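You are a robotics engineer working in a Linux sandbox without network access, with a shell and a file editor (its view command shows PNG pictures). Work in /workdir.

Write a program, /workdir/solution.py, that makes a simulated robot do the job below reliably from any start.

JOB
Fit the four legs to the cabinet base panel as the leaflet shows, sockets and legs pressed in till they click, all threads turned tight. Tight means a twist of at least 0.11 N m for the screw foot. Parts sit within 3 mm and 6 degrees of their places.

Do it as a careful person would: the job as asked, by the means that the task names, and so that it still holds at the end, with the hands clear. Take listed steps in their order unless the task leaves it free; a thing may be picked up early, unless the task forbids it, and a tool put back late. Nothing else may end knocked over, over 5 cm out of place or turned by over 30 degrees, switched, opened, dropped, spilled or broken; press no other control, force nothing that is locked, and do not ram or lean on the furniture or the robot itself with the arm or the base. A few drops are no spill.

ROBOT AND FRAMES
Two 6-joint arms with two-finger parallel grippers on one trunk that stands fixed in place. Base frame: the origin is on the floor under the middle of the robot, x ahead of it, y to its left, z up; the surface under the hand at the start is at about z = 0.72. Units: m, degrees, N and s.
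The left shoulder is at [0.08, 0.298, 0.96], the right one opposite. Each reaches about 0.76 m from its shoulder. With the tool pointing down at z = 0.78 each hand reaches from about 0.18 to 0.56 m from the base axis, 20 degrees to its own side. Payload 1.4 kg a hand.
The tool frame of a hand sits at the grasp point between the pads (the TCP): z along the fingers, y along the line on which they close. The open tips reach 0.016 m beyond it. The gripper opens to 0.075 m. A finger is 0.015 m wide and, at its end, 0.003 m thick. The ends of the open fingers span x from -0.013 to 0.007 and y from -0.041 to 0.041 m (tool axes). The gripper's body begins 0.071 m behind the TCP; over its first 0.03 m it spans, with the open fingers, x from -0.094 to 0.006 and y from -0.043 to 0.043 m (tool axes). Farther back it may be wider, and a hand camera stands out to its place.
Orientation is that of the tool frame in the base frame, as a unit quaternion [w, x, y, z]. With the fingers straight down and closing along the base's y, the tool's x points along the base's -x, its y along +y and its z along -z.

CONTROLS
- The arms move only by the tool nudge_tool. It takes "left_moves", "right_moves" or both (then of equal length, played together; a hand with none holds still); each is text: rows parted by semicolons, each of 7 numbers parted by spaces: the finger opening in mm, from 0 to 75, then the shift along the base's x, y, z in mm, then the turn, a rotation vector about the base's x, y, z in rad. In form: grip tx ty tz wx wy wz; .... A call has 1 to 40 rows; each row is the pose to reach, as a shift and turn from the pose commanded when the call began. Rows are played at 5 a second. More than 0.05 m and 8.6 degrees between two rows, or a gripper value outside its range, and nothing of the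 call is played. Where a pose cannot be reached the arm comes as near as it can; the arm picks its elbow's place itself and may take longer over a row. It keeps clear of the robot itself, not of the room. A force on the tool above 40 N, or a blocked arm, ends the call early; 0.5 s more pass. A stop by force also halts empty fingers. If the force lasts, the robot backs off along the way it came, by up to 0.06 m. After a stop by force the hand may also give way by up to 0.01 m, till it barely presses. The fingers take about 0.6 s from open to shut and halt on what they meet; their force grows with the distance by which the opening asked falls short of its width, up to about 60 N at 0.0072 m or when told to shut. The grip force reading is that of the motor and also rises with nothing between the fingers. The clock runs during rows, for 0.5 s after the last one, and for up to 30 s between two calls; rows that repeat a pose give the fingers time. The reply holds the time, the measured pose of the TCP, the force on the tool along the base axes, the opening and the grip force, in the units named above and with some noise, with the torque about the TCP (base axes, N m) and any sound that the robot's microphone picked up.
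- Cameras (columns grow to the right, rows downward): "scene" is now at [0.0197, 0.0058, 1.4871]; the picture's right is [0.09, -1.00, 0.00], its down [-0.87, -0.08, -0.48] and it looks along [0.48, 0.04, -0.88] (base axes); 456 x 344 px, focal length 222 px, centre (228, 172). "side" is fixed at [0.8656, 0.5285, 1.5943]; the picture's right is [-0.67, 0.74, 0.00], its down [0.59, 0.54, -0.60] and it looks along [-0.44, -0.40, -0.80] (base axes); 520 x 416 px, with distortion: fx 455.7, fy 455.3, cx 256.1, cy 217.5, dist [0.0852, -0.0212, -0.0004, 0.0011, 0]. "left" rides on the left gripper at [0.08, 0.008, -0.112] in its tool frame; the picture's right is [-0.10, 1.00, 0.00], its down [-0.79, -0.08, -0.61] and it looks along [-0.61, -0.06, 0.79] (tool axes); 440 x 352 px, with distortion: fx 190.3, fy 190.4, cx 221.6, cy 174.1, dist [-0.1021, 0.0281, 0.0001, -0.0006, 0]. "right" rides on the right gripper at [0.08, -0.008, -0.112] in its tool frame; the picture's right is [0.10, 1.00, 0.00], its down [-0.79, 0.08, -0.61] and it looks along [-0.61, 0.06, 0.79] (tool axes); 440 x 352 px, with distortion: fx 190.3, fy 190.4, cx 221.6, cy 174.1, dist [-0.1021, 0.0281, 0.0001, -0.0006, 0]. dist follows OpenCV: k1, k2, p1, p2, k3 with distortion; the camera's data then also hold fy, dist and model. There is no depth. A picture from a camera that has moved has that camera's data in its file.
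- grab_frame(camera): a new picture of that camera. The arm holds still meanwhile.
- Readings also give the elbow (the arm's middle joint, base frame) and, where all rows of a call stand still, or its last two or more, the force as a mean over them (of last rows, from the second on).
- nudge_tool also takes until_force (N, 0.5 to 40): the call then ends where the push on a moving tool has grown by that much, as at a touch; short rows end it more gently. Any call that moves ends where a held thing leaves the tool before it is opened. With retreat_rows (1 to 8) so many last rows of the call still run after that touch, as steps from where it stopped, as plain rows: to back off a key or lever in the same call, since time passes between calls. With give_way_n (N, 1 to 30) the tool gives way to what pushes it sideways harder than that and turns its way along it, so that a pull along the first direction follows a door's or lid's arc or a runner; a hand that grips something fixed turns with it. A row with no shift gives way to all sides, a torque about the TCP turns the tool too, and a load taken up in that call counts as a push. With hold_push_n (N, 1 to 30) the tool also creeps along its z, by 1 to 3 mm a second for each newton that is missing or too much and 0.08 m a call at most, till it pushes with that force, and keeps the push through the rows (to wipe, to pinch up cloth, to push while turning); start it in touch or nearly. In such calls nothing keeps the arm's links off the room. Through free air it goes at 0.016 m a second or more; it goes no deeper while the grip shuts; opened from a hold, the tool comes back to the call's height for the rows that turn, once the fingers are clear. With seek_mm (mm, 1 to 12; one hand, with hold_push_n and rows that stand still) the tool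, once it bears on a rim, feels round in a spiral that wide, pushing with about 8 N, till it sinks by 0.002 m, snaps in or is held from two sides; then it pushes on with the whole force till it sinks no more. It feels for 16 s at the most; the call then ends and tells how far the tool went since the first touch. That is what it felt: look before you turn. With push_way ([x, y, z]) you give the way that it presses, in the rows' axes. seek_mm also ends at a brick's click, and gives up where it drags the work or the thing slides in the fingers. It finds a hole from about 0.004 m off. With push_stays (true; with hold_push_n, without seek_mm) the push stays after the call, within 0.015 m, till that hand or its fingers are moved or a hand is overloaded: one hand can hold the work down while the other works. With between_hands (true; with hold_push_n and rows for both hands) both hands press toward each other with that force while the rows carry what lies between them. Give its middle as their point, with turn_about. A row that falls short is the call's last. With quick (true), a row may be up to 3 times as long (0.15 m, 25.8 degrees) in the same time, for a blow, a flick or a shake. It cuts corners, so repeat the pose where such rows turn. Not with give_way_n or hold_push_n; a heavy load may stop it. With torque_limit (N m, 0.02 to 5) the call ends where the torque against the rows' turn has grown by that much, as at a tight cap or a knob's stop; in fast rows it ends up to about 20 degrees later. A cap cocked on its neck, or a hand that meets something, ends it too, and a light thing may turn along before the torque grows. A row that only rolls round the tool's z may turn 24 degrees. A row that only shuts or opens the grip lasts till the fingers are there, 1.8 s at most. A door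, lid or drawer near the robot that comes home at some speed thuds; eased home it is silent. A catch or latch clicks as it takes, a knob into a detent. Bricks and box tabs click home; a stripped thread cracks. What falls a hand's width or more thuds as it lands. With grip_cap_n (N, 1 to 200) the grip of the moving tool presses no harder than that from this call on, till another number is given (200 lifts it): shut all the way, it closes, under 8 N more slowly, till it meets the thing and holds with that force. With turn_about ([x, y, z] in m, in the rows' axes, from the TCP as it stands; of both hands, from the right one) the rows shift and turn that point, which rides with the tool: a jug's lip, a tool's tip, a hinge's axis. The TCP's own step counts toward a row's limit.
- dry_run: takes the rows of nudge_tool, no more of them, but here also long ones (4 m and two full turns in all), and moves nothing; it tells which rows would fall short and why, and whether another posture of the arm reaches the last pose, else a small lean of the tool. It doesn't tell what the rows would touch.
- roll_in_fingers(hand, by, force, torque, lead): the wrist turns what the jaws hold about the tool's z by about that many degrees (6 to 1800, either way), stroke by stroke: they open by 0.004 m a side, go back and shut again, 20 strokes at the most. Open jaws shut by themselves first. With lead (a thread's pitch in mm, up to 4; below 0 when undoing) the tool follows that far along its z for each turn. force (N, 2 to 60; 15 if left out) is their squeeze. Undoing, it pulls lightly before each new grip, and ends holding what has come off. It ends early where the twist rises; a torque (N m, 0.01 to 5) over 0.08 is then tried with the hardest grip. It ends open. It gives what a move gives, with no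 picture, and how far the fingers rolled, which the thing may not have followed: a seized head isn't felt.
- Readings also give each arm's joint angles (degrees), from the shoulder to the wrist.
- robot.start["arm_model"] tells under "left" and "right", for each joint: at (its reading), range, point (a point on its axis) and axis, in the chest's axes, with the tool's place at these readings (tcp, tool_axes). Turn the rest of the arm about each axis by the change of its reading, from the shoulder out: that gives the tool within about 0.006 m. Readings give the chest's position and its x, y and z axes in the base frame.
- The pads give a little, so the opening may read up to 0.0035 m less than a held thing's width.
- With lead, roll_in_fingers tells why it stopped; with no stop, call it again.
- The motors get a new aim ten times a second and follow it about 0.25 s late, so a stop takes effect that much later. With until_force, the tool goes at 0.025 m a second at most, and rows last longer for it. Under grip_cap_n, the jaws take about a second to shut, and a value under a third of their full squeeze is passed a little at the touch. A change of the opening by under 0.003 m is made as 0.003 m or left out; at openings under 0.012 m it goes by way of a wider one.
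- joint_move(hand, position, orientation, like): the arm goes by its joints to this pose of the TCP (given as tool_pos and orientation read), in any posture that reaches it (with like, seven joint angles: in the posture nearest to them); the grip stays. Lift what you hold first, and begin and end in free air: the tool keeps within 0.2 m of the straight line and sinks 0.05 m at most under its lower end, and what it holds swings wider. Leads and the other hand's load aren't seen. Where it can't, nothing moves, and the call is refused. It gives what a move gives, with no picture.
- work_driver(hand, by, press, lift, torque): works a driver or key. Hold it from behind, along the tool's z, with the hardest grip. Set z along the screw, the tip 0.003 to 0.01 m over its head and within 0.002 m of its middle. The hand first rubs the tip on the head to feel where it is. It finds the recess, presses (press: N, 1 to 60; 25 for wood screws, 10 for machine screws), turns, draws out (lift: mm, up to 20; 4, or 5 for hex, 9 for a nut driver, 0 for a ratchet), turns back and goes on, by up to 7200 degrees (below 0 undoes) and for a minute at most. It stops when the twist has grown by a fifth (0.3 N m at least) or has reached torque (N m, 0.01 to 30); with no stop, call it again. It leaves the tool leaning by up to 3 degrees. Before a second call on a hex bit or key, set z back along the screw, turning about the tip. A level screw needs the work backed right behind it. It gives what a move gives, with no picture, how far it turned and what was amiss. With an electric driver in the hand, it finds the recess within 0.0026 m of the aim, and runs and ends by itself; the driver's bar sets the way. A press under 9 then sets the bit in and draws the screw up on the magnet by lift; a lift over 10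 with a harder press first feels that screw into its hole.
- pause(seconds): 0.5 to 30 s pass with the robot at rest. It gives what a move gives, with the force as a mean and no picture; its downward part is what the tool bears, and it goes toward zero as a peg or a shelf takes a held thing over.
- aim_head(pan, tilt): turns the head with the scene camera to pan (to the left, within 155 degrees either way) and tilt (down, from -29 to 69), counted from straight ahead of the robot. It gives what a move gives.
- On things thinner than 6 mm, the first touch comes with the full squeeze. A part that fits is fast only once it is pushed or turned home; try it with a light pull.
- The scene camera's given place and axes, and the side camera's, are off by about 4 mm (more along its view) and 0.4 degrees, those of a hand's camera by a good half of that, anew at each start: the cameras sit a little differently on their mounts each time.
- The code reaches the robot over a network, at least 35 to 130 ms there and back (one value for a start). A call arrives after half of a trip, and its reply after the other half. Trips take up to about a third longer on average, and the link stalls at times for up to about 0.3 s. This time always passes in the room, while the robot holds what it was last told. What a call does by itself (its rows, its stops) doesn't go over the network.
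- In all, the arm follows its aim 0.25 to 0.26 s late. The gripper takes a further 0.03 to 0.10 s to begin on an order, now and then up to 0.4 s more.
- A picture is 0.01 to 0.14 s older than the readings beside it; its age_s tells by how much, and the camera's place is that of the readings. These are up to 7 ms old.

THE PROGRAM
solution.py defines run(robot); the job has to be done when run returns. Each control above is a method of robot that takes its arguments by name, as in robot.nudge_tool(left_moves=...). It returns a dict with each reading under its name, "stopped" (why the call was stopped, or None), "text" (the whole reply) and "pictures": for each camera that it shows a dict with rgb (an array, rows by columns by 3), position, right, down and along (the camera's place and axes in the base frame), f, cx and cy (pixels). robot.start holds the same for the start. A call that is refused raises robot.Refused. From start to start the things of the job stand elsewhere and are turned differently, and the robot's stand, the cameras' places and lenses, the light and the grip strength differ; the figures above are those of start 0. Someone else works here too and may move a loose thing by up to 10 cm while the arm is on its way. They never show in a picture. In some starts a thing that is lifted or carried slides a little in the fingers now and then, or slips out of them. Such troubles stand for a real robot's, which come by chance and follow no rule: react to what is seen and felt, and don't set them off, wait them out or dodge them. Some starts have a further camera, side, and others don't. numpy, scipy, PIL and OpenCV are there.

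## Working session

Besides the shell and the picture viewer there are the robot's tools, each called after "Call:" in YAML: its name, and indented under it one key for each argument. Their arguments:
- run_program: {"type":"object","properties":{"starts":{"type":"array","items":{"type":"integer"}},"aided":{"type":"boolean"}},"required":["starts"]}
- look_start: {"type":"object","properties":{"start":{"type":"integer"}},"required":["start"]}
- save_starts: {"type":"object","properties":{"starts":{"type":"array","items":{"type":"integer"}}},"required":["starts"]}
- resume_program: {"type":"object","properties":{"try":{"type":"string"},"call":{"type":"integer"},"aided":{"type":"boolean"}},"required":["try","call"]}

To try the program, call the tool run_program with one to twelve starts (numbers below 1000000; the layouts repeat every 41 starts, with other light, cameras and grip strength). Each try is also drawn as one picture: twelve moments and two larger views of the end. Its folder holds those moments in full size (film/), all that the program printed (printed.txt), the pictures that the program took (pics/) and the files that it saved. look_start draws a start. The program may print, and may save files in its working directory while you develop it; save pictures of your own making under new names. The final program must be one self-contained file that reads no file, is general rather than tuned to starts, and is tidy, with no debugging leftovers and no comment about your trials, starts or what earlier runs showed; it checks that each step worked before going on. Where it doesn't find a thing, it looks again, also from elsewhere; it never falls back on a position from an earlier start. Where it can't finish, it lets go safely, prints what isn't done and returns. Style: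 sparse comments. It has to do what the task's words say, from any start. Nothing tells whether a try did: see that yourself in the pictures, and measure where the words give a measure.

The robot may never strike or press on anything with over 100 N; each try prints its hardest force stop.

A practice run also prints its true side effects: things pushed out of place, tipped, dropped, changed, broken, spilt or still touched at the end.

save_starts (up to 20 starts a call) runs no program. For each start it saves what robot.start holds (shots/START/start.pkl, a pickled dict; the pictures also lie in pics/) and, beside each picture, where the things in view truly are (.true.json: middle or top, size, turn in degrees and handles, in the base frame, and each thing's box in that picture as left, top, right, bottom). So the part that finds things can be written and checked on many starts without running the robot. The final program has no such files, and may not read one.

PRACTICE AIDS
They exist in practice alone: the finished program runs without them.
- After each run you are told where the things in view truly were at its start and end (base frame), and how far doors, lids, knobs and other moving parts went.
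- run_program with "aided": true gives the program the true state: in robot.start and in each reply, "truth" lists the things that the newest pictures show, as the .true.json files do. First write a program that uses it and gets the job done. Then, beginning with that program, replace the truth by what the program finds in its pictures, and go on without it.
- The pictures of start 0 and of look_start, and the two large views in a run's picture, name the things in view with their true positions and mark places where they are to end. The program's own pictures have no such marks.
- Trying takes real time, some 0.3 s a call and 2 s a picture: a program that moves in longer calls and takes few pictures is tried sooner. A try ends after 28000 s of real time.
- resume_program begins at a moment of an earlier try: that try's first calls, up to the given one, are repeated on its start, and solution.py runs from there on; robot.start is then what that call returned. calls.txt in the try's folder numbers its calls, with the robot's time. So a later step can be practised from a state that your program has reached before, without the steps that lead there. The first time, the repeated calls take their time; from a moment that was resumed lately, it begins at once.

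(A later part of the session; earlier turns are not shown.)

```bash
cd /workdir && cat src/g_rig.py src/h_survey.py src/i_plan.py
```

```text
class Rig:
    """The robot with what it knows of the table."""

    def __init__(self, robot):
        self.robot, self.last = robot, robot.start
        self.calibration = Calibration(0.72)
        self.parts, self.area, self.unsure, self.clicks = [], None, True, 0
        self.arms = [Arm(self, 'left'), Arm(self, 'right')]

    def call(self, name, **arguments):
        reply = getattr(self.robot, name)(**arguments)
        if 'left_tool_pos' in reply:
            self.last = reply
        self.clicks += any(sound in str(reply.get('heard')) for sound in ('snap', 'click'))
        return reply

    def bodies(self, but=None):
        return self.calibration.slabs() + [part for part in self.parts if part is not but]

    def missing(self):
        known = [body.shape for body in self.parts + [arm.held for arm in self.arms if arm.held]]
        return [shape for shape in SET_HEIGHT if known.count(shape) < 4]

    def nearest_arm(self, place):
        return min(self.arms, key=lambda arm: np.linalg.norm((place - arm.chain.base)[:2]))

    def open_seats(self, shape):
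        """The places still to be filled with parts of this shape."""
        filled = [part.seat for part in self.parts if part.shape is shape]
        panel = self.calibration.slab(0).pose
        return [Part(shape, panel @ shift(*at + SET_HEIGHT[shape] * UP), self.calibration, 0, seat)
                for seat, at in enumerate(PANEL.seats) if seat not in filled]

    def clearance(self, P, but=None):
        """Distance of points from the table and all that is known to stand on it."""
        height = P[..., 2] - self.calibration.table
        room = np.minimum(height, ROBOT_BED.distance(P))
        if self.area is None:
            return room
        low, high = P.reshape(-1, 3).min(0), P.reshape(-1, 3).max(0)
        for body in self.bodies(but):
            middle, reach = body.middle, body.shape.radius + 0.04
            if np.linalg.norm(middle - np.clip(middle, low, high)) < reach:
                near = (np.abs(P - middle) < reach).all(-1)
                room[near] = np.minimum(room[near], body.distance(P[near]))
        panel = self.calibration.slab(0)
        foot = panel.surface[:, 0].max() + 0.015
        leaflet = np.maximum.reduce([0.92 * (foot - P[..., 0]) + 0.39 * height, height - 0.28,
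                                     np.abs(P[..., 1] - panel.middle[1]) - 0.31])
        return np.minimum.reduce([room, leaflet, np.maximum(inside(self.area, P), height - 0.10)])

    def headroom(self, P):
        """Clearance for a hand on its way, which stays high while parts are unaccounted for."""
        return np.minimum(self.clearance(P), P[..., 2] - self.calibration.table - (0.085 if self.missing() else 0.025))

    def overview(self):
        """A scan of the whole table with the arms out of the way."""
        for arm in self.arms:
            arm.park()
        if np.abs(np.array(self.last['head pan, tilt']) - [0, 60]).max() > 1:
            self.call('aim_head', pan=0, tilt=60)
        calibration = self.calibration
        view = View(self.call('grab_frame', camera='scene')['pictures']['scene'])
        given, slopes = view.pose, np.eye(76)[calibration.HEAD]

        def locate():
            view.pose = nudged(given, calibration.x[calibration.HEAD])

        def lost(least):
            view.support = calibration.absorb(view, locate, slopes, self.parts)
            return [i for i in range(3) if i not in view.support or share(view.support[i]) < least]

        locate()
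        for i in range(3):
            calibration.loosen(i, 0.002, 1 * RAD)
        moved = lost(0.55)
        if moved:
            places = find_slabs(view, calibration.table)
            for i in moved:
                calibration.place_slab(i, places[i])
            if 0 in lost(0.4):
                raise Setback('the panel cannot be made out')
        scan = Scan(view, calibration)
        self.area = scan.free_area()
        return scan


# ---------------------------------------------------------------- finding the parts

def rotations_of(shape):
    R = leaning(ball_of_axes(12 * RAD, 180 * RAD))
    return (R[:, None] @ spin(np.arange(0, 180, 15) * RAD)[:, :3, :3]).reshape(-1, 3, 3) if shape is SOCKET else R


def merit(held):
    return held[0] - 0.3 * held[1]


def can_rest(rig, body):
    """Whether a part could be there: in a slot or seat, or else touching something without sinking into it."""
    if any(part.distance(body.middle) < 0.002 for part in rig.parts):
        return False
    slots = [rig.calibration.slab(i).pose @ slot for i in (1, 2) for shape, slot in BOARD_SLOTS if shape is body.shape]
    if any(not unlike(body.shape, body.pose, pose) for pose in slots + [seat.pose for seat in rig.open_seats(body.shape)]):
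        return True
    gaps = [body.surface[:, 2] - rig.calibration.table] + [other.distance(body.surface) for other in rig.bodies()]
    return -0.005 < np.min(gaps) < 0.006


def recognise(rig, views, place):
    """The missing, resting part that best explains the edges around a place, or None."""
    best, others = (10, None), rig.bodies()
    for shape in rig.missing():
        extent = (0.036, 0.036, 0.024) if shape is LEG else (0.024, 0.024, 0.016)
        middle = place + (0.012 if shape is LEG else 0.004) * UP
        for body in search_body(shape, rotations_of(shape), views, others, middle, extent, 6):
            held = fit_body(body, views, others)
            if share(held) > 0.42 and merit(held) > best[0] and can_rest(rig, body):
                best = (merit(held), body)
    return best[1]


def inspect(rig, place):
    """Look at a place from two or three sides and note the part there, if any."""
    arm, others = rig.nearest_arm(place), rig.bodies()
    views = [arm.look_at(place, 0.2)]
    dark, odd = Scan(views[0], rig.calibration).spots(rig.area, rig.parts)
    place = next((spot for _, spot in dark + odd if np.linalg.norm(spot - place) < 0.04), place)
    views.append(arm.look_at(place, 0.2, views))
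    body = recognise(rig, views, place)
    if body and (body.shape is LEG or share(support(body, views, others)) < 0.6):
        views.append(arm.look_at(body.middle, 0.18, views, body.axis if body.shape is LEG else None))
        options = [body] + [Body(LEG, body.pose @ shift(z=-LEG_LENGTH) @ FLIPPED)] * (body.shape is LEG)
        body = max(options, key=lambda option: merit(fit_body(option, views, others)))
        if share(support(body, views[-1:], others)) < 0.35:
            body = None
    if body:
        under = [i for i, slab in enumerate(rig.calibration.slabs()) if slab.distance(body.middle - 0.03 * UP) < 0]
        rig.parts.append(Part(body.shape, body.pose, rig.calibration, *under[:1]))


def check_places(rig, slab, places):
    """Note the parts that stand at these (shape, pose on the slab) places."""
    calibration, views = rig.calibration, []
    for aim, distance in ((0.5, 0.3), (1, 0.25)):
        target = carry(calibration.slab(slab).pose, np.mean([T[:3, 3] for _, T in places], 0))
        target[1] = aim * target[1] + (1 - aim) * calibration.slab(0).middle[1]
        views.append(rig.nearest_arm(target).look_at(target, distance, views, slab=slab))
    for shape, local in sorted(places, key=lambda place: -place[1][2, 3]):
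        part = Part(shape, calibration.slab(slab).pose @ local, calibration, slab)
        if shape in rig.missing() and all(other.distance(part.middle) > 0 for other in rig.parts):
            held = fit_body(part, views, rig.bodies(), close_to(part.pose, 0.0015, 0.0005, 1 * RAD))
            if share(held) > 0.33:
                rig.parts.append(part)


def follow_up(rig, scan, least):
    """Inspect the spots of a scan, strongest first, while parts are missing."""
    tried = []
    while rig.missing() and len(tried) < 10:
        dark, odd = scan.spots(rig.area, rig.parts)
        spots = [(s / 1.3, place) for s, place in odd]
        if rig.missing() != [LEG]:
            spots = dark + spots
        spots = [place for s, place in spots if s > least and all(np.linalg.norm(place - t) > 0.035 for t in tried)]
        if not spots:
            return
        tried.append(spots[0])
        inspect(rig, spots[0])


def survey(rig):
    """Look, more closely each round, until all twelve parts are known."""
    for effort in range(4):
        if effort == 2:
            rig.parts = [part for part in rig.parts if part.seat is not None]
        scan = rig.overview()
        if effort == 2 or not rig.parts:
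            for slab in (1, 2):
                check_places(rig, slab, BOARD_SLOTS)
        follow_up(rig, scan, 1.2 if effort else 1.6)
        if effort == 1 and rig.missing():
            for seat in next((seats for seats in map(rig.open_seats, SET_HEIGHT) if seats), []):
                check_places(rig, 0, [(seat.shape, seat.local)])
        if effort == 3:
            for y, x in ((y, x) for y in np.arange(-0.6, 0.7, 0.24) for x in (0.33, 0.58)):
                place = np.array([x, y, rig.calibration.table])
                if rig.missing() and inside(rig.area, place) > -0.05:
                    follow_up(rig, Scan(rig.nearest_arm(place).look_at(place, 0.3), rig.calibration), 1.4)
        if not rig.missing():
            break
    rig.unsure = False


# ---------------------------------------------------------------- planning grasps

PAD = np.array([-0.003, 0.0, 0.006])
AZIMUTHS, PITCHES = np.arange(0, 360, 10) * RAD, np.arange(-175, 181, 5) * RAD
GRIP_DEPTH = {SOCKET: (0.008, 0.012), LEG: (0.018, 0.067), FOOT: (0.0005, 0.0115)}
REST_TILTS = {SOCKET: (0, 88), LEG: (0, 90), FOOT: (0, 55, 90)}
SPARE, HOVER = 0.016, 0.04


def grasp(shape, azimuth, pitch):
    """The tool's pose in the part's frame; the fingers close across the part's axis."""
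    depth = np.interp(np.abs(pitch), [60 * RAD, 120 * RAD], GRIP_DEPTH[shape])
    return shift(z=-depth) @ spin(azimuth) @ FLIPPED @ spin(-np.asarray(pitch), 1) @ shift(*-PAD)


GRASPS = {shape: grasp(shape, AZIMUTHS[None], PITCHES[:, None]) for shape in SET_HEIGHT}


def backed(tool, distance):
    """The tool drawn back as nearly upward as the open fingers allow."""
    closing = tool[..., :3, 1]
    return frame(p=distance * unit(UP - closing * closing[..., 2:])) @ tool


def hand_cost(arm, body, tools, mover, heights=(0, 0.015, 0.045)):
    """Cost of these tool poses at a body, with the way to them; the mover is the part that the body stands for."""
    tilt = angle_between(tools[..., :3, 2], -UP)
    near = np.linalg.norm((body.middle - arm.chain.base)[:2]) < 0.8
    cost = np.where(near & (tilt < 62 * RAD), (tilt / (45 * RAD)) ** 2, np.inf)
    live = np.isfinite(cost)
    if live.any():
        cost[live] += np.maximum(*(arm.strain(backed(tools[live], h)) for h in (0, heights[-1])))
    spare = np.full(cost.shape, np.inf)
    for h, wider in [(0, 0)] + [(h, SPARE) for h in heights]:
        live = np.isfinite(cost) & (spare > 0)
        if live.any():
            points = hand_points(WIDTH[body.shape] + wider)
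            P = carry(backed(tools[live], h), points)
            room = arm.rig.clearance(P, mover)
            if wider:
                room = np.minimum(room, body.distance(P))
            spare[live] = np.minimum(spare[live], (room - 0.001 - 0.08 * np.clip(0.004 - points[:, 2], 0, 0.1)).min(-1))
    return cost + np.where(spare > 0, 0.6 * np.maximum(1 - spare / 0.004, 0), np.inf)


def grasp_costs(rig, body, mover):
    """For each arm, the cost of every grasp (pitch by azimuth) of the body."""
    way = np.vstack([body.surface, body.surface + 0.02 * UP])
    blocked = body is not mover and any(p.distance(way).min() < 0.004 for p in rig.parts if p is not mover and p.seat is None)
    return np.array([hand_cost(arm, body, body.pose @ GRASPS[body.shape], mover) for arm in rig.arms]) + (np.inf if blocked else 0)


def paired(pick, put):
    """Cost of taking and setting down with one grasp, by spin of the goal, arm, pitch and azimuth."""
    return np.array([pick + np.roll(put, -k, -1) for k in range(len(AZIMUTHS))])


def seat_spins(shape):
    """Cost of each spin of a part in its seat: a socket's dowels allow two."""
    return np.where((shape is not SOCKET) | (np.abs(np.sin(AZIMUTHS)) < 1e-6), 0, np.inf)


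class Move:
    """The cheapest way to bring a part to a goal with one grasp."""

    def __init__(self, rig, part, goal, pick, put, spins):
        cost = paired(pick, put) + spins[:, None, None, None]
        k, a, i, j = np.unravel_index(cost.argmin(), cost.shape)
        self.cost, self.arm, self.part, self.hold = cost.min(), rig.arms[a], part, GRASPS[part.shape][i, j]
        self.goal = Part(part.shape, goal.pose @ spin(AZIMUTHS[k]), rig.calibration, goal.slab, goal.seat)


def free_spots(rig, mover):
    """Roomy places on the table in easy reach: of each arm, and of both."""
    grid = np.stack(np.meshgrid(np.arange(0.26, 0.62, 0.015), np.arange(-0.65, 0.65, 0.015), rig.calibration.table), -1).reshape(-1, 3)
    room = np.min([body.distance(grid + 0.01 * UP) for body in rig.bodies(mover)] + [inside(rig.area, grid) - 0.03], 0)
    cramp = np.where(room > 0.045, 3 * np.maximum(0.1 - room, 0), np.inf)
    reach = [np.abs(np.linalg.norm((grid - arm.chain.base)[:, :2], axis=1) - 0.33) + 0.1 * np.abs(grid[:, 1] - arm.chain.base[1])
             for arm in rig.arms]
    return [grid[(cramp + r).argmin()] for r in reach + [np.maximum(*reach)]]


def resting(rig, shape, spot, tilt=0.0, heading=0.0):
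    pose = spin(heading) @ spin(tilt, 1)
    lowest = rotate(pose @ spin(AZIMUTHS), shape.corners)[..., 2].min()
    return Part(shape, shift(*spot - rotate(pose, shape.middle) * [1, 1, 0] - lowest * UP) @ pose, rig.calibration)


def detour(rig, part, pick, put=None):
    """A move that sets the part down where it can be taken for the goal with these grasp costs, or None."""
    shape, spots, n = part.shape, free_spots(rig, part), len(AZIMUTHS)
    upright = [grasp_costs(rig, resting(rig, shape, spot), part) for spot in spots]
    for tilt in REST_TILTS[shape]:
        moves = []
        for spot, standing in zip(spots, upright):
            for heading in AZIMUTHS[::4] if tilt else [0]:
                rest = resting(rig, shape, spot, tilt * RAD, heading)
                costs = grasp_costs(rig, rest, part) if tilt else standing
                onward = np.zeros(n)
                if put is not None:
                    direct = paired(costs, put).min((1, 2, 3))
                    onward = np.array([(np.roll(direct, k) + seat_spins(shape)).min() for k in range(n)])
                if tilt:
                    onward = np.minimum(onward, 5 + min(paired(costs, other).min() for other in upright))
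                moves.append(Move(rig, part, rest, pick, costs, onward))
        best = min(moves, key=lambda move: move.cost)
        if np.isfinite(best.cost):
            return best
    return None


def plan(rig, shape):
    """The next move for this shape: far seats first, each with the part that suits the whole best."""
    parts = [part for part in rig.parts if part.shape is shape and part.seat is None]
    seats = sorted(rig.open_seats(shape), key=lambda s: -np.linalg.norm((s.middle - rig.nearest_arm(s.middle).chain.base)[:2]))
    seats = seats[:len(parts)]
    picks = [grasp_costs(rig, part, part) for part in parts]
    puts = [[grasp_costs(rig, seat, part) for part in parts] for seat in seats]
    moves = [[Move(rig, part, seat, pick, put, seat_spins(shape)) for part, pick, put in zip(parts, picks, row)]
             for seat, row in zip(seats, puts)]

    def price(move):
        return min(move.cost, 7) + 2 * np.linalg.norm(move.part.middle - move.goal.middle)

    order = min(permutations(range(len(parts)), len(seats)), key=lambda o: sum(price(row[k]) for row, k in zip(moves, o)))
    for row, costs, k in zip(moves, puts, order):
        if row[k].cost < 7:
            return row[k]
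        if np.isfinite(costs[k]).any():
            options = [move for move in (detour(rig, parts[k], picks[k], costs[k]), row[k]) if move and np.isfinite(move.cost)]
            if options:
                return options[0]
    direct = min((move for row in moves for move in row), key=lambda move: move.cost, default=None)
    if direct and np.isfinite(direct.cost):
        return direct
    targets = [body.middle for body in seats + [part for part, pick in zip(parts, picks) if not np.isfinite(pick).any()]]
    for part in rig.parts:
        if part.seat is None and any(0 < np.linalg.norm(part.middle - target) < 0.11 for target in targets):
            move = detour(rig, part, grasp_costs(rig, part, part))
            if move:
                return move
    rig.parts = [part for part in rig.parts if part not in parts]
    raise Setback(f'no {shape.name} can be brought to its place')
```

```bash
cd /workdir && cat src/j_hands.py src/k_job.py; sed -n 130,145p src/b_shapes.py
```

```text
# ---------------------------------------------------------------- handling

def confirm(arm, part):
    """Look at the part once more and correct its pose."""
    view, others = arm.look(part.slab), arm.rig.bodies(part)
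    held = fit_body(part, [view], others, close_to(part.pose, 0.0025, 0.0004, 1.5 * RAD), (6, 4, 3, 2, 2))
    if share(held) < 0.4:
        arm.rig.parts.remove(part)
        raise Setback(f'the {part.shape.name} is not where it was seen')
    return held


def after_contact(arm, slab):
    calibration = arm.rig.calibration
    calibration.jolt(arm.side)
    for i in range(3):
        if i == slab or calibration.slab(i).distance(arm.pose[:3, 3]) < 0.05:
            calibration.loosen(i, 0.0015, 0.7 * RAD)


def descend(arm, tool):
    """Go the last stretch slowly, and give up at a touch."""
    for force in (12, 18):
        reply = arm.line(tool, step=0.005, until_force=force)
        if not reply['stopped'] or np.linalg.norm(gap(arm.pose, tool)[:3]) < 0.002:
            return arm.settle(tool)
    raise Setback('the fingers met something on their way down')


def take(arm, part, hold):
    rig, shape = arm.rig, part.shape
    arm.travel(backed(part.pose @ hold, HOVER), WIDTH[shape] + SPARE)
    confirm(arm, part)
    arm.line(backed(part.pose @ hold, 0.025), step=0.012)
    descend(arm, part.pose @ hold)
    confirm(arm, part)
    arm.settle(part.pose @ hold, 0.001)
    pose = inv(arm.pose) @ part.pose
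    arm.set_grip(0, grip_cap_n=200)
    rig.parts.remove(part)
    if abs(arm.opening + 0.001 - WIDTH[shape]) > 0.004:
        raise Setback(f'the fingers did not close on the {shape.name} as they should')
    point = carry(pose, hold[:3, 3] * UP)
    centred = shift(y=-point[1]) @ swing(np.cross(pose[:3, 2], unit(pose[:3, 2] * [1, 0, 1])), point)
    arm.held = Body(shape, centred @ pose)
    after_contact(arm, part.slab)
    arm.line(shift(z=0.045) @ arm.pose, step=0.012)
    look_in_hand(arm)


def look_in_hand(arm, slab=None):
    """See how the held part sits. It may have slid or swung, but stays midway between the pads."""
    view, guess, others = arm.look(slab), arm.held.pose, arm.rig.bodies()
    point = carry(inv(guess), PAD) * UP
    view.held = []

    def prior(pose):
        P = inv(view.tool) @ pose
        slide = rotate(view.tool, carry(P, point) - carry(guess, point)) / [0.0005, 0.0005, 0.003]
        return np.r_[slide, gap(guess, P)[3:] / (2 * RAD), carry(P, point)[1] / 0.0005, P[1, 2] / (0.7 * RAD)]

    best = (np.zeros(2), None)
    for sag, swung in [(0, 0)] + [(s, a) for s in (0, 0.006, 0.012) for a in (0, -12, 12) if s or a]:
        body = Body(arm.held.shape, shift(z=-sag) @ view.tool @ swing([0, swung * RAD, 0], PAD) @ guess)
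        held = fit_body(body, [view], others, prior, (5, 3, 2, 2))
        best = max(best, (held, body), key=lambda option: share(option[0]))
        if share(best[0]) > 0.6:
            break
    if share(best[0]) < 0.35:
        raise Setback(f'the {arm.held.shape.name} cannot be made out in the hand')
    arm.held = Body(arm.held.shape, inv(view.tool) @ best[1].pose)
    return best[0]


def above(arm, goal, height):
    """The tool pose that holds the part so high over its goal."""
    return shift(z=height) @ goal.pose @ inv(arm.held.pose)


def height_over(arm, goal):
    return (arm.pose @ arm.held.pose - goal.pose)[2, 3]


def push_down(arm, force, rows, **options):
    return arm.play([arm.read] * rows, hold_push_n=force, push_way=[0, 0, -1], **options)


def set_in(arm, goal):
    """Lower the held part into its seat."""
    entry = ENTRY[goal.shape]
    arm.travel(above(arm, goal, entry + 0.025))
    for attempt in range(3):
        look_in_hand(arm, 0)
        arm.line(above(arm, goal, entry + 0.005), step=0.01)
        look_in_hand(arm, 0)
        arm.settle(above(arm, goal, entry + 0.003), 0.0004)
        push_down(arm, 4, 8 + round(entry / 0.004))
        if height_over(arm, goal) > 0.55 * entry:
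            push_down(arm, 10, 3, seek_mm=4 + 2 * attempt)
        after_contact(arm, 0)
        if height_over(arm, goal) < 0.55 * entry:
            return
        arm.line(shift(z=0.015) @ arm.pose, step=0.008)
    raise Setback(f'the {goal.shape.name} did not go in')


def press_home(arm, clicks):
    for force in (18, 30, 30):
        if arm.rig.clicks == clicks:
            push_down(arm, force, 10)
    after_contact(arm, 0)
    if arm.rig.clicks == clicks:
        arm.line(shift(z=0.05) @ arm.pose, step=0.008)
        raise Setback(f'the {arm.held.shape.name} did not click')


def let_go(arm, goal):
    arm.play([shift(z=0.001) @ arm.read] * 2)
    arm.held = None
    arm.rig.parts.append(goal)
    arm.set_grip(WIDTH[goal.shape] + SPARE)
    arm.line(backed(arm.pose, 0.045), step=0.012)
    after_contact(arm, goal.slab)


def set_down(arm, goal):
    """Stand or lay the held part on the table, then see how it has come to rest."""
    arm.travel(above(arm, goal, 0.03))
    look_in_hand(arm)
    arm.line(above(arm, goal, 0.005), step=0.01)
    arm.settle(above(arm, goal, 0.004), 0.001)
    push_down(arm, 2, 8)
    let_go(arm, goal)
    arm.rig.parts.remove(goal)
    inspect(arm.rig, goal.middle * [1, 1, 0] + (arm.rig.calibration.table + 0.022) * UP)


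def carry_out(move):
    arm, goal = move.arm, move.goal
    take(arm, move.part, move.hold)
    if goal.seat is None:
        return set_down(arm, goal)
    clicks = arm.rig.clicks
    set_in(arm, goal)
    if goal.shape is not FOOT:
        press_home(arm, clicks)
        goal.fast = True
    let_go(arm, goal)


# ---------------------------------------------------------------- screwing

def best_stroke(rig, foot):
    """Arm, pitch, first azimuth and length of the best clockwise stroke at a foot."""
    step, best = 5 * RAD, (0, None)
    azimuths, pitches = np.arange(72) * step, np.arange(0, 56, 5) * RAD
    lowest = Body(FOOT, shift(z=foot.turned / (2 * np.pi) * LEAD - THREAD_TURNS * LEAD) @ foot.pose)
    for arm in rig.arms:
        tools = lowest.pose @ shift(z=-0.002) @ grasp(FOOT, azimuths[None], pitches[:, None])
        for pitch, costs in zip(pitches, hand_cost(arm, lowest, tools, foot, (0, 0.012))):
            run = 0
            for k in range(2 * len(azimuths)):
                run = run + 1 if costs[k % len(azimuths)] < 3.2 else 0
                length = min(run - 1, 30) * step
                best = max(best, (length - 0.5 * pitch, (arm, pitch, k * step - (run - 1) * step / 2 + length / 2, length)),
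                           key=lambda option: option[0])
    if best[1] is None:
        raise Setback('no room to turn the foot')
    return best[1]


def twist(arm, foot, angle, step, torque):
    """Turn the gripped foot clockwise, following its thread. Gives the angle made and whether the twist rose."""
    start, turned, stopped = arm.pose, 0.0, None
    while angle - turned > 3 * RAD and not stopped:
        before, axis = arm.pose, foot.pose[:3, 3]
        steps = np.linspace(turned, angle, int((angle - turned) / step) + 2)[1:21]
        poses = shift(z=-LEAD * steps / (2 * np.pi)) @ swing(np.outer(-steps, UP), axis) @ start
        stopped = arm.play(arm.to_read(poses), torque_limit=torque)['stopped']
        turned -= gap(before, arm.pose)[5]
        if steps[-1] > angle - 1e-6:
            break
    return turned, 'torque' in str(stopped)


def screw_tight(rig, foot):
    arm, pitch, first, length = best_stroke(rig, foot)
    thread, opening = THREAD_TURNS * 2 * np.pi, WIDTH[FOOT] + SPARE

    def tool(azimuth):
        return foot.pose @ shift(z=-0.002) @ grasp(FOOT, azimuth, pitch)

    arm.travel(backed(tool(first), 0.025), opening)
    arm.look(0)
    descend(arm, tool(first))
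    while not foot.fast:
        if foot.turned > 1.6 * thread:
            rig.parts.remove(foot)
            raise Setback('the foot does not get tight')
        arm.look(0)
        arm.settle(tool(first))
        arm.set_grip(0, grip_cap_n=12)
        if abs(arm.opening - WIDTH[FOOT]) > 0.005:
            rig.parts.remove(foot)
            raise Setback('the fingers did not close on the foot')
        slow = foot.turned + length > thread - 60 * RAD
        turned, rose = twist(arm, foot, length, (4 if slow else 7.5) * RAD, 0.2)
        if rose and foot.turned + turned > thread - 120 * RAD and length - turned > 8 * RAD:
            more, foot.fast = twist(arm, foot, 8 * RAD, 1 * RAD, 0.1)
            turned += more
        foot.pose = shift(z=-LEAD * (min(foot.turned + turned, thread) - min(foot.turned, thread)) / (2 * np.pi)) @ foot.pose
        foot.turned += turned
        arm.set_grip(opening)
        after_contact(arm, 0)
        if not foot.fast:
            arm.line(*tool(np.linspace(first - turned, first, int(turned / (7.5 * RAD)) + 2)[1:]))
    arm.line(backed(arm.pose, 0.04), step=0.012)


# ---------------------------------------------------------------- the job

PATIENCE = 14


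def put_aside(arm):
    """Free the hand of its part on the nearest spot where it can be set down."""
    rig, shape, options = arm.rig, arm.held.shape, []
    for spot in free_spots(rig, None):
        for tilt in REST_TILTS[shape]:
            for heading in AZIMUTHS[::4] if tilt else [0]:
                rest = resting(rig, shape, spot, tilt * RAD, heading)
                costs = hand_cost(arm, rest, rest.pose @ spin(AZIMUTHS) @ inv(arm.held.pose), None) + tilt
                options.append((costs.min(), rest.pose @ spin(AZIMUTHS[costs.argmin()])))
    set_down(arm, Part(shape, min(options, key=lambda option: option[0])[1], rig.calibration))


def withdraw(arm):
    """Open an empty hand and bring it up out of whatever it is near."""
    if not arm.held and arm.grip == 0:
        arm.set_grip(min(max(arm.opening + SPARE, 0.05), OPEN), grip_cap_n=200)
    if not arm.parked and arm.rig.clearance(carry(arm.pose, arm.outline())).min() < 0.02:
        arm.line(backed(arm.pose, HOVER), step=0.01, until_force=20)


def undone(rig):
    fitted = [part.shape for part in rig.parts if part.fast]
    return {shape: 4 - fitted.count(shape) for shape in SET_HEIGHT if fitted.count(shape) < 4}


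def advance(rig):
    """Do the next thing that is due."""
    for arm in rig.arms:
        if arm.held:
            return put_aside(arm)
    if rig.unsure:
        return survey(rig)
    for part in rig.parts:
        if part.seat is not None and not part.fast:
            return screw_tight(rig, part)
    shape = next(iter(undone(rig)))
    if not any(part.shape is shape and part.seat is None for part in rig.parts):
        raise Setback(f'no {shape.name} is to be seen')
    carry_out(plan(rig, shape))
    rig.unsure = bool(rig.missing())


def work(rig):
    setbacks, troubled = 0, False
    for _ in range(90):
        try:
            if troubled:
                troubled = False
                for arm in rig.arms:
                    withdraw(arm)
            if setbacks > PATIENCE or not undone(rig):
                break
            advance(rig)
        except (Setback, rig.robot.Refused) as trouble:
            print('Setback:', trouble)
            setbacks, troubled, rig.unsure = setbacks + 1, True, True
    for arm in rig.arms:
        arm.park()
    left = ', '.join(f'{count} {shape.name}(s)' for shape, count in undone(rig).items())
    print(f'Not fitted: {left}.' if left else 'All sockets and legs have clicked and all feet are tight.')


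def run(robot):
    work(Rig(robot))
FINGER = np.array([[0.016, 0.004, -0.008, 0.003], [0.004, 0.004, -0.018, 0.006], [-0.010, 0.004, -0.029, 0.011],
                   [-0.047, 0.004, -0.062, 0.025], [-0.060, 0.004, -0.088, 0.027]])


def finger_edges(opening):
    """The outer and inner outline of both fingers as the hand's camera sees them, in the tool frame."""
    lines = (([5, 4.1, 14], [5, 7.0, -2], 8, 1), ([5, 5.5, -2], [5, 20.9, -40], 16, 1), ([-8, 0.1, 14], [-50, 2.1, -35], 20, -1))
    edges = []
    for side in (-1, 1):
        for first, last, n, outward in lines:
            P = (np.linspace(first, last, n) / 1000 + [0, opening / 2, 0]) * [1, side, 1]
            edges.append((P, unit(np.gradient(P, axis=0)), np.tile([0, outward * side, 0], (n, 1)),
                          np.tile(DARK_INSIDE, (n, 1)), np.ones(n)))
    return [np.concatenate(column) for column in zip(*edges)]
```

```bash
cd /workdir && cat tools/x_log.py tools/x_dev.py tools/dev_build.sh tools/build.py tools/show.py tools/dev.py; nproc; free -g
```

```text
class Logged:
    def __init__(self, robot):
        self.robot, self.start, self.Refused, self.log, self.offset = robot, robot.start, robot.Refused, [('start', {}, robot.start)], 0

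    @property
    def count(self):
        return self.offset + len(self.log) - 1

    def __getattr__(self, name):
        def call(**k):
            try:
                o = getattr(self.robot, name)(**k)
            except self.Refused as e:
                self.log.append((name, k, str(e)))
                raise
            self.log.append((name, k, o))
            return o
        return call


def _named():
    return {k: v for k, v in globals().items() if isinstance(v, (Shape, type)) and getattr(v, '__module__', None) == __name__}


def _dump(thing, path):
    import pickle
    names = {id(v): k for k, v in _named().items()}

    class P(pickle.Pickler):
        def persistent_id(self, o):
            return 'robot' if isinstance(o, Logged) else names.get(id(o))

        def reducer_override(self, o):
            if isinstance(o, View):
                d = {k: v for k, v in vars(o).items() if k not in ('grey', 'tones', 'maps', 'rgb')}
                return (View, (dict(rgb=o.rgb.astype(np.uint8), f=1, cx=0, cy=0, right=[1, 0, 0], down=[0, 1, 0], along=[0, 0, 1], position=[0, 0, 0]),), d)
            if id(type(o)) in names:
                return (object.__new__, (type(o),), vars(o)) if not isinstance(o, Exception) else NotImplemented
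            return NotImplemented
    with open(path, 'wb') as f:
        P(f).dump(thing)


def _load(path, robot=None):
    import pickle

    class U(pickle.Unpickler):
        def persistent_load(self, k):
            return robot if k == 'robot' else globals()[k]
    return U(open(path, 'rb')).load()


def checkpoint(rig, name='', **more):
    _dump((rig, more), f'state_{rig.robot.count}.pkl')
    print(f'[checkpoint {name}: call {rig.robot.count}, t={rig.last["time_s"]:.0f}]')


def restore(robot, folder, call):
    robot.offset = call
    return _load(f'/workdir/runs/{folder}/state_{call}.pkl', robot)


def logged(job):
    def run(robot):
        import pickle
        np.set_printoptions(suppress=True, precision=2, linewidth=200)
        r = Logged(robot)
        try:
            job(r)
        finally:
            pickle.dump(r.log, open('log.pkl', 'wb'))
    return run


import functools, os, time
_log, _rig, _last_view = None, None, [None]


def note(*a):
    global _log
    _log = _log or open('dev.txt', 'w')
    print(f'{_rig.robot.count} {_rig.last["time_s"]:.0f}s' if _rig else '', *a, file=_log, flush=True)


def mg(A, B):
    return (gap(A, B) * np.repeat([1000, 1 / RAD], 3)).round(1)


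def desc(b):
    return f'{b.shape.name}{b.middle.round(3).tolist()}/{angle_between(b.axis, UP) / RAD:.0f}' if b else None


def keep(label, view, bodies):
    _dump((label, view, [Body(b.shape, b.pose) for b in bodies]), f'view_{view.call:03d}.pkl')


def things():
    for n, k, o in _rig.robot.log[::-1]:
        if isinstance(o, dict) and 'truth' in o:
            return o['truth']
    return []


def true_rel(body):
    """truth minus estimate of the middle, both relative to the panel"""
    T = things()
    p = [t for t in T if 'panel' in t['name']]
    c = [t for t in T if body.shape.name in t['name'].split()[-1]]
    if not p or not c:
        return ''
    P = shift(*p[0]['centre']) @ shift(z=0.009) @ spin(p[0]['yaw'] * RAD)
    E = _rig.calibration.slab(0).pose
    if dot(P[:3, 0], E[:3, 0]) < 0:
        P = P @ spin(np.pi)
    d = [(carry(E @ inv(P), t['centre']) - body.middle, t) for t in c]
    d, t = min(d, key=lambda x: np.linalg.norm(x[0]))
    return f"TRUE{(d * 1000).round(1)} tilt {t['tilt']} est {angle_between(body.axis, UP) / RAD:.1f}"


def wrap(owner, name):
    def deco(f):
        old = getattr(owner, name) if owner else globals()[name]
        new = functools.wraps(old)(lambda *a, **k: f(old, *a, **k))
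        setattr(owner, name, new) if owner else globals().__setitem__(name, new)
    return deco


def shares(view):
    return ' '.join(f'{i}:{share(h):.2f}/{h[1]:.0f}' for i, h in view.support.items())


@wrap(Rig, 'call')
def _(old, rig, name, **k):
    global _rig
    _rig = rig
    r = old(rig, name, **k)
    if r.get('stopped') or r.get('heard'):
        side = 'left' if 'left_moves' in k else 'right'
        note('  !', {a: b for a, b in k.items() if 'moves' not in a}, str(r.get('stopped'))[:110], r.get('heard'), r.get(side + '_contact_force'))
    return r


@wrap(Arm, 'look')
def _(old, arm, *a, **k):
    v = old(arm, *a, **k)
    v.call = arm.rig.robot.count
    _last_view[0] = v
    keep('look', v, arm.rig.bodies() + v.held)
    low = [i for i, h in v.support.items() if share(h) < 0.6]
    if low:
        note('  look', shares(v))
    return v


@wrap(Rig, 'overview')
def _(old, rig):
    s = old(rig)
    s.view.call = rig.robot.count
    keep('overview', s.view, rig.bodies())
    note('overview', shares(s.view), 'missing', [x.name for x in rig.missing()])
    return s


@wrap(None, 'check_places')
def _(old, rig, slab, places):
    n = len(rig.parts)
    old(rig, slab, places)
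    note('places', slab, ''.join(p.shape.name[0] for p in rig.parts[n:]), shares(_last_view[0]))


@wrap(None, 'inspect')
def _(old, rig, place):
    n, t0 = len(rig.parts), time.time()
    old(rig, place)
    b = rig.parts[-1] if len(rig.parts) > n else None
    note('inspect', place.round(3).tolist(), desc(b), b and f'{share(support(b, _last_view, rig.bodies(b))):.2f} {true_rel(b)}')
    keep('inspect', _last_view[0], [b] if b else [Body(FOOT, shift(*place))])


@wrap(None, 'plan')
def _(old, rig, shape):
    t0 = time.process_time()
    m = old(rig, shape)
    tilt = [round(angle_between((b.pose @ m.hold)[:3, 2], -UP) / RAD) for b in (m.part, m.goal)]
    pitch = np.arctan2(-m.hold[2, 0], -m.hold[2, 2]) / RAD
    note('PLAN', m.arm.side, desc(m.part), '->', m.goal.seat, desc(m.goal), f'cost {m.cost:.2f} pitch {pitch:.0f} tool tilts {tilt} cpu {time.process_time() - t0:.1f}')
    return m


@wrap(None, 'confirm')
def _(old, arm, part):
    p0 = part.pose
    try:
        h = old(arm, part)
        note('  confirm', f'{share(h):.2f}/{h[1]:.0f}', mg(p0, part.pose), true_rel(part))
    finally:
        keep('confirm', _last_view[0], [part])


@wrap(None, 'look_in_hand')
def _(old, arm, *a):
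    p0 = arm.held.pose
    try:
        h = old(arm, *a)
        note('  in hand', f'{share(h):.2f}/{h[1]:.0f}', mg(p0, arm.held.pose), f'w {arm.opening * 1000:.1f}', shares(_last_view[0]), true_rel(Body(arm.held.shape, arm.pose @ arm.held.pose)))
    finally:
        if arm.held:
            keep('in hand', _last_view[0], [Body(arm.held.shape, _last_view[0].tool @ arm.held.pose)])


_goal = [None]


@wrap(None, 'set_in')
def _(old, arm, goal):
    _goal[0] = goal
    old(arm, goal)


@wrap(None, 'set_down')
def _(old, arm, goal):
    _goal[0] = goal
    old(arm, goal)


@wrap(None, 'push_down')
def _(old, arm, force, rows, **k):
    before = mg(_goal[0].pose, arm.pose @ arm.held.pose)
    r = old(arm, force, rows, **k)
    note('  push', force, k or '', before[:3], '->', mg(_goal[0].pose, arm.pose @ arm.held.pose), 'F', arm.reading('contact_force'))
    return r


@wrap(None, 'best_stroke')
def _(old, rig, foot):
    r = old(rig, foot)
    note('STROKE', r[0].side, np.round(np.array(r[1:]) / RAD))
    return r


@wrap(None, 'twist')
def _(old, arm, foot, angle, step, torque):
    r = old(arm, foot, angle, step, torque)
    T = things()
    t = [t for t in T if 'foot' in t['name'] and np.linalg.norm(np.array(t['centre']) - foot.middle) < 0.03]
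    note('  twist', round(foot.turned / RAD), '+', round(r[0] / RAD, 1), r[1], 'M', arm.reading('moment'), 'F', arm.reading('contact_force'), f'w {arm.opening * 1000:.1f}',
         'panel', (arm.rig.calibration.x[1:4] * [1000, 1000, 1 / RAD]).round(1), [(x['centre'][2], x['yaw'], x['tilt']) for x in t])
    return r


@wrap(None, 'advance')
def _(old, rig):
    _dump((rig, {}), f'state_{rig.robot.count}.pkl')
    note('-- state', rig.robot.count, f'real {time.time() - _t0:.0f}')
    try:
        return old(rig)
    except Exception as e:
        note('SETBACK', repr(e))
        raise


_t0 = time.time()
PATIENCE = 2


def run(robot):
    global _rig
    import pickle
    np.set_printoptions(suppress=True, precision=2, linewidth=200)
    r = Logged(robot)
    try:
        if RESUME:
            _rig = restore(r, *RESUME)[0]
            _rig.last = robot.start
        else:
            _rig = Rig(r)
        work(_rig)
    finally:
        note('END', f'real {time.time() - _t0:.0f}')
        pickle.dump([(n, k, {a: b for a, b in o.items() if a != 'pictures'} if isinstance(o, dict) else o) for n, k, o in r.log], open('log.pkl', 'wb'))
#!/bin/bash
# usage: dev_build.sh [folder call]
cd /workdir
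if [ -n "$1" ]; then echo "RESUME = ('$1', $2)" > /tmp/resume.py; else echo "RESUME = None" > /tmp/resume.py; fi
python3 tools/build.py tools/x_log.py /tmp/resume.py tools/x_dev.py $EXTRA
import glob,sys
src=''.join(open(f).read() for f in sorted(glob.glob('/workdir/src/[a-y]_*.py')))
open('/workdir/lib.py','w').write(src)
if len(sys.argv)>1:
    extra=''.join(open(f).read() for f in sys.argv[1:] if f!='final')
    open('/workdir/solution.py','w').write(src+extra)
import sys
sys.path.insert(0,'/workdir/tools')
import dev, lib
from dev import *
exec(open('/workdir/tools/x_log.py').read(), vars(lib))
def view(run,n): return lib._load(glob.glob(f'/workdir/runs/{run}*/view_{int(n):03d}.pkl')[0])
def state(run,n): return lib._load(glob.glob(f'/workdir/runs/{run}*/state_{n}.pkl')[0])[0]
if __name__=='__main__':
    half=float(sys.argv[3]) if len(sys.argv)>3 else .06
    size=int(sys.argv[4]) if len(sys.argv)>4 else 300
    ims=[]
    for n in sys.argv[2].split(','):
        label,v,bodies=view(sys.argv[1],n)
        if half==0 or label in('look','overview'):
            c=carry(v.pose,[0,0,1]); ims.append(crop(v,bodies,c,220/v.focal[0],size,label=f'{n} {label}'))
        else: ims.append(crop(v,bodies,bodies[0].middle,half,size,label=f'{n} {label}'))
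    sheet(ims,min(len(ims),1560//size))
import sys,pickle,json,glob,time
sys.path.insert(0,'/workdir'); sys.path.insert(0,'/workdir/tools')
from lib import *
from grid import grid
np.set_printoptions(suppress=True,precision=2,linewidth=200)
def truth(s):
    things={}
    for f in glob.glob(f'/workdir/shots/{s%41}/pics/*.true.json'):
        for t in json.load(open(f))['things']: things[(t['name'],tuple(t['centre']))]=t
    return list(things.values())
def start(s): return pickle.load(open(f'/workdir/shots/{s}/start.pkl','rb'))
def crop(view,bodies,centre,half,size=300,g=.7,others=[],label=''):
    u,v=view.pixels(centre); half=half*view.focal[0]/np.linalg.norm(centre-view.eye); s=size/(2*half)
    im=cv2.warpAffine(view.rgb[...,::-1]*(0.6+0.4*view.free[...,None]),np.array([[s,0,-(u-half)*s],[0,s,-(v-half)*s]]),(size,size),flags=cv2.INTER_CUBIC)
    im=(255*(np.clip(im,0,255)/255)**g).astype(np.uint8)
    for b in bodies:
        e=view.visible(b.edges(view.eye),others)
        for q,st in zip(view.pixels(e[0]),e[3]):
            cv2.circle(im,tuple(np.round((q-[u-half,v-half])*s*4).astype(int).tolist()),4,(0,255,0) if st[0]>0 else (0,0,255) if st[0]<0 else (255,255,0),-1,shift=2)
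    cv2.putText(im,label,(2,12),0,.42,(0,255,255))
    return im
def sheet(ims,cols,f='/workdir/v/a.png'):
    h,w=ims[0].shape[:2]; rows=-(-len(ims)//cols); M=np.zeros((rows*h,cols*w,3),np.uint8)
    for k,i in enumerate(ims): M[k//cols*h:k//cols*h+h,k%cols*w:k%cols*w+w]=i
    cv2.imwrite(f,M)
def unpack(d):
    v=View.__new__(View); v.__dict__.update(d); v.rgb=v.rgb.astype(np.float32); v.grey=v.rgb.mean(2); v.tones=np.dstack([v.grey,v.rgb[...,0]-v.rgb[...,2]]); return v
def load(f):
    D=pickle.load(open(f,'rb')); cal=Calibration(.72); cal.__dict__.update(D['cal']); D['cal']=cal
    D['scene']=unpack(D['scene']); D['boards']=[unpack(v) for v in D['boards']]; D['looks']=[(t,unpack(a),unpack(b)) for t,a,b in D['looks']]; return D
KIND={'leg socket':SOCKET,'cabinet leg':LEG,'screw foot':FOOT}
def rots(shape):
    R=leaning(ball_of_axes(12*RAD,(60 if shape is SOCKET else 180)*RAD))
    return (R[:,None]@turn(np.outer(np.arange(0,180,15)*RAD,UP))).reshape(-1,3,3) if shape is SOCKET else R
2
               total        used        free      shared  buff/cache   available
Mem:               3           0           3           0           0           3
Swap:              0           0           0
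```

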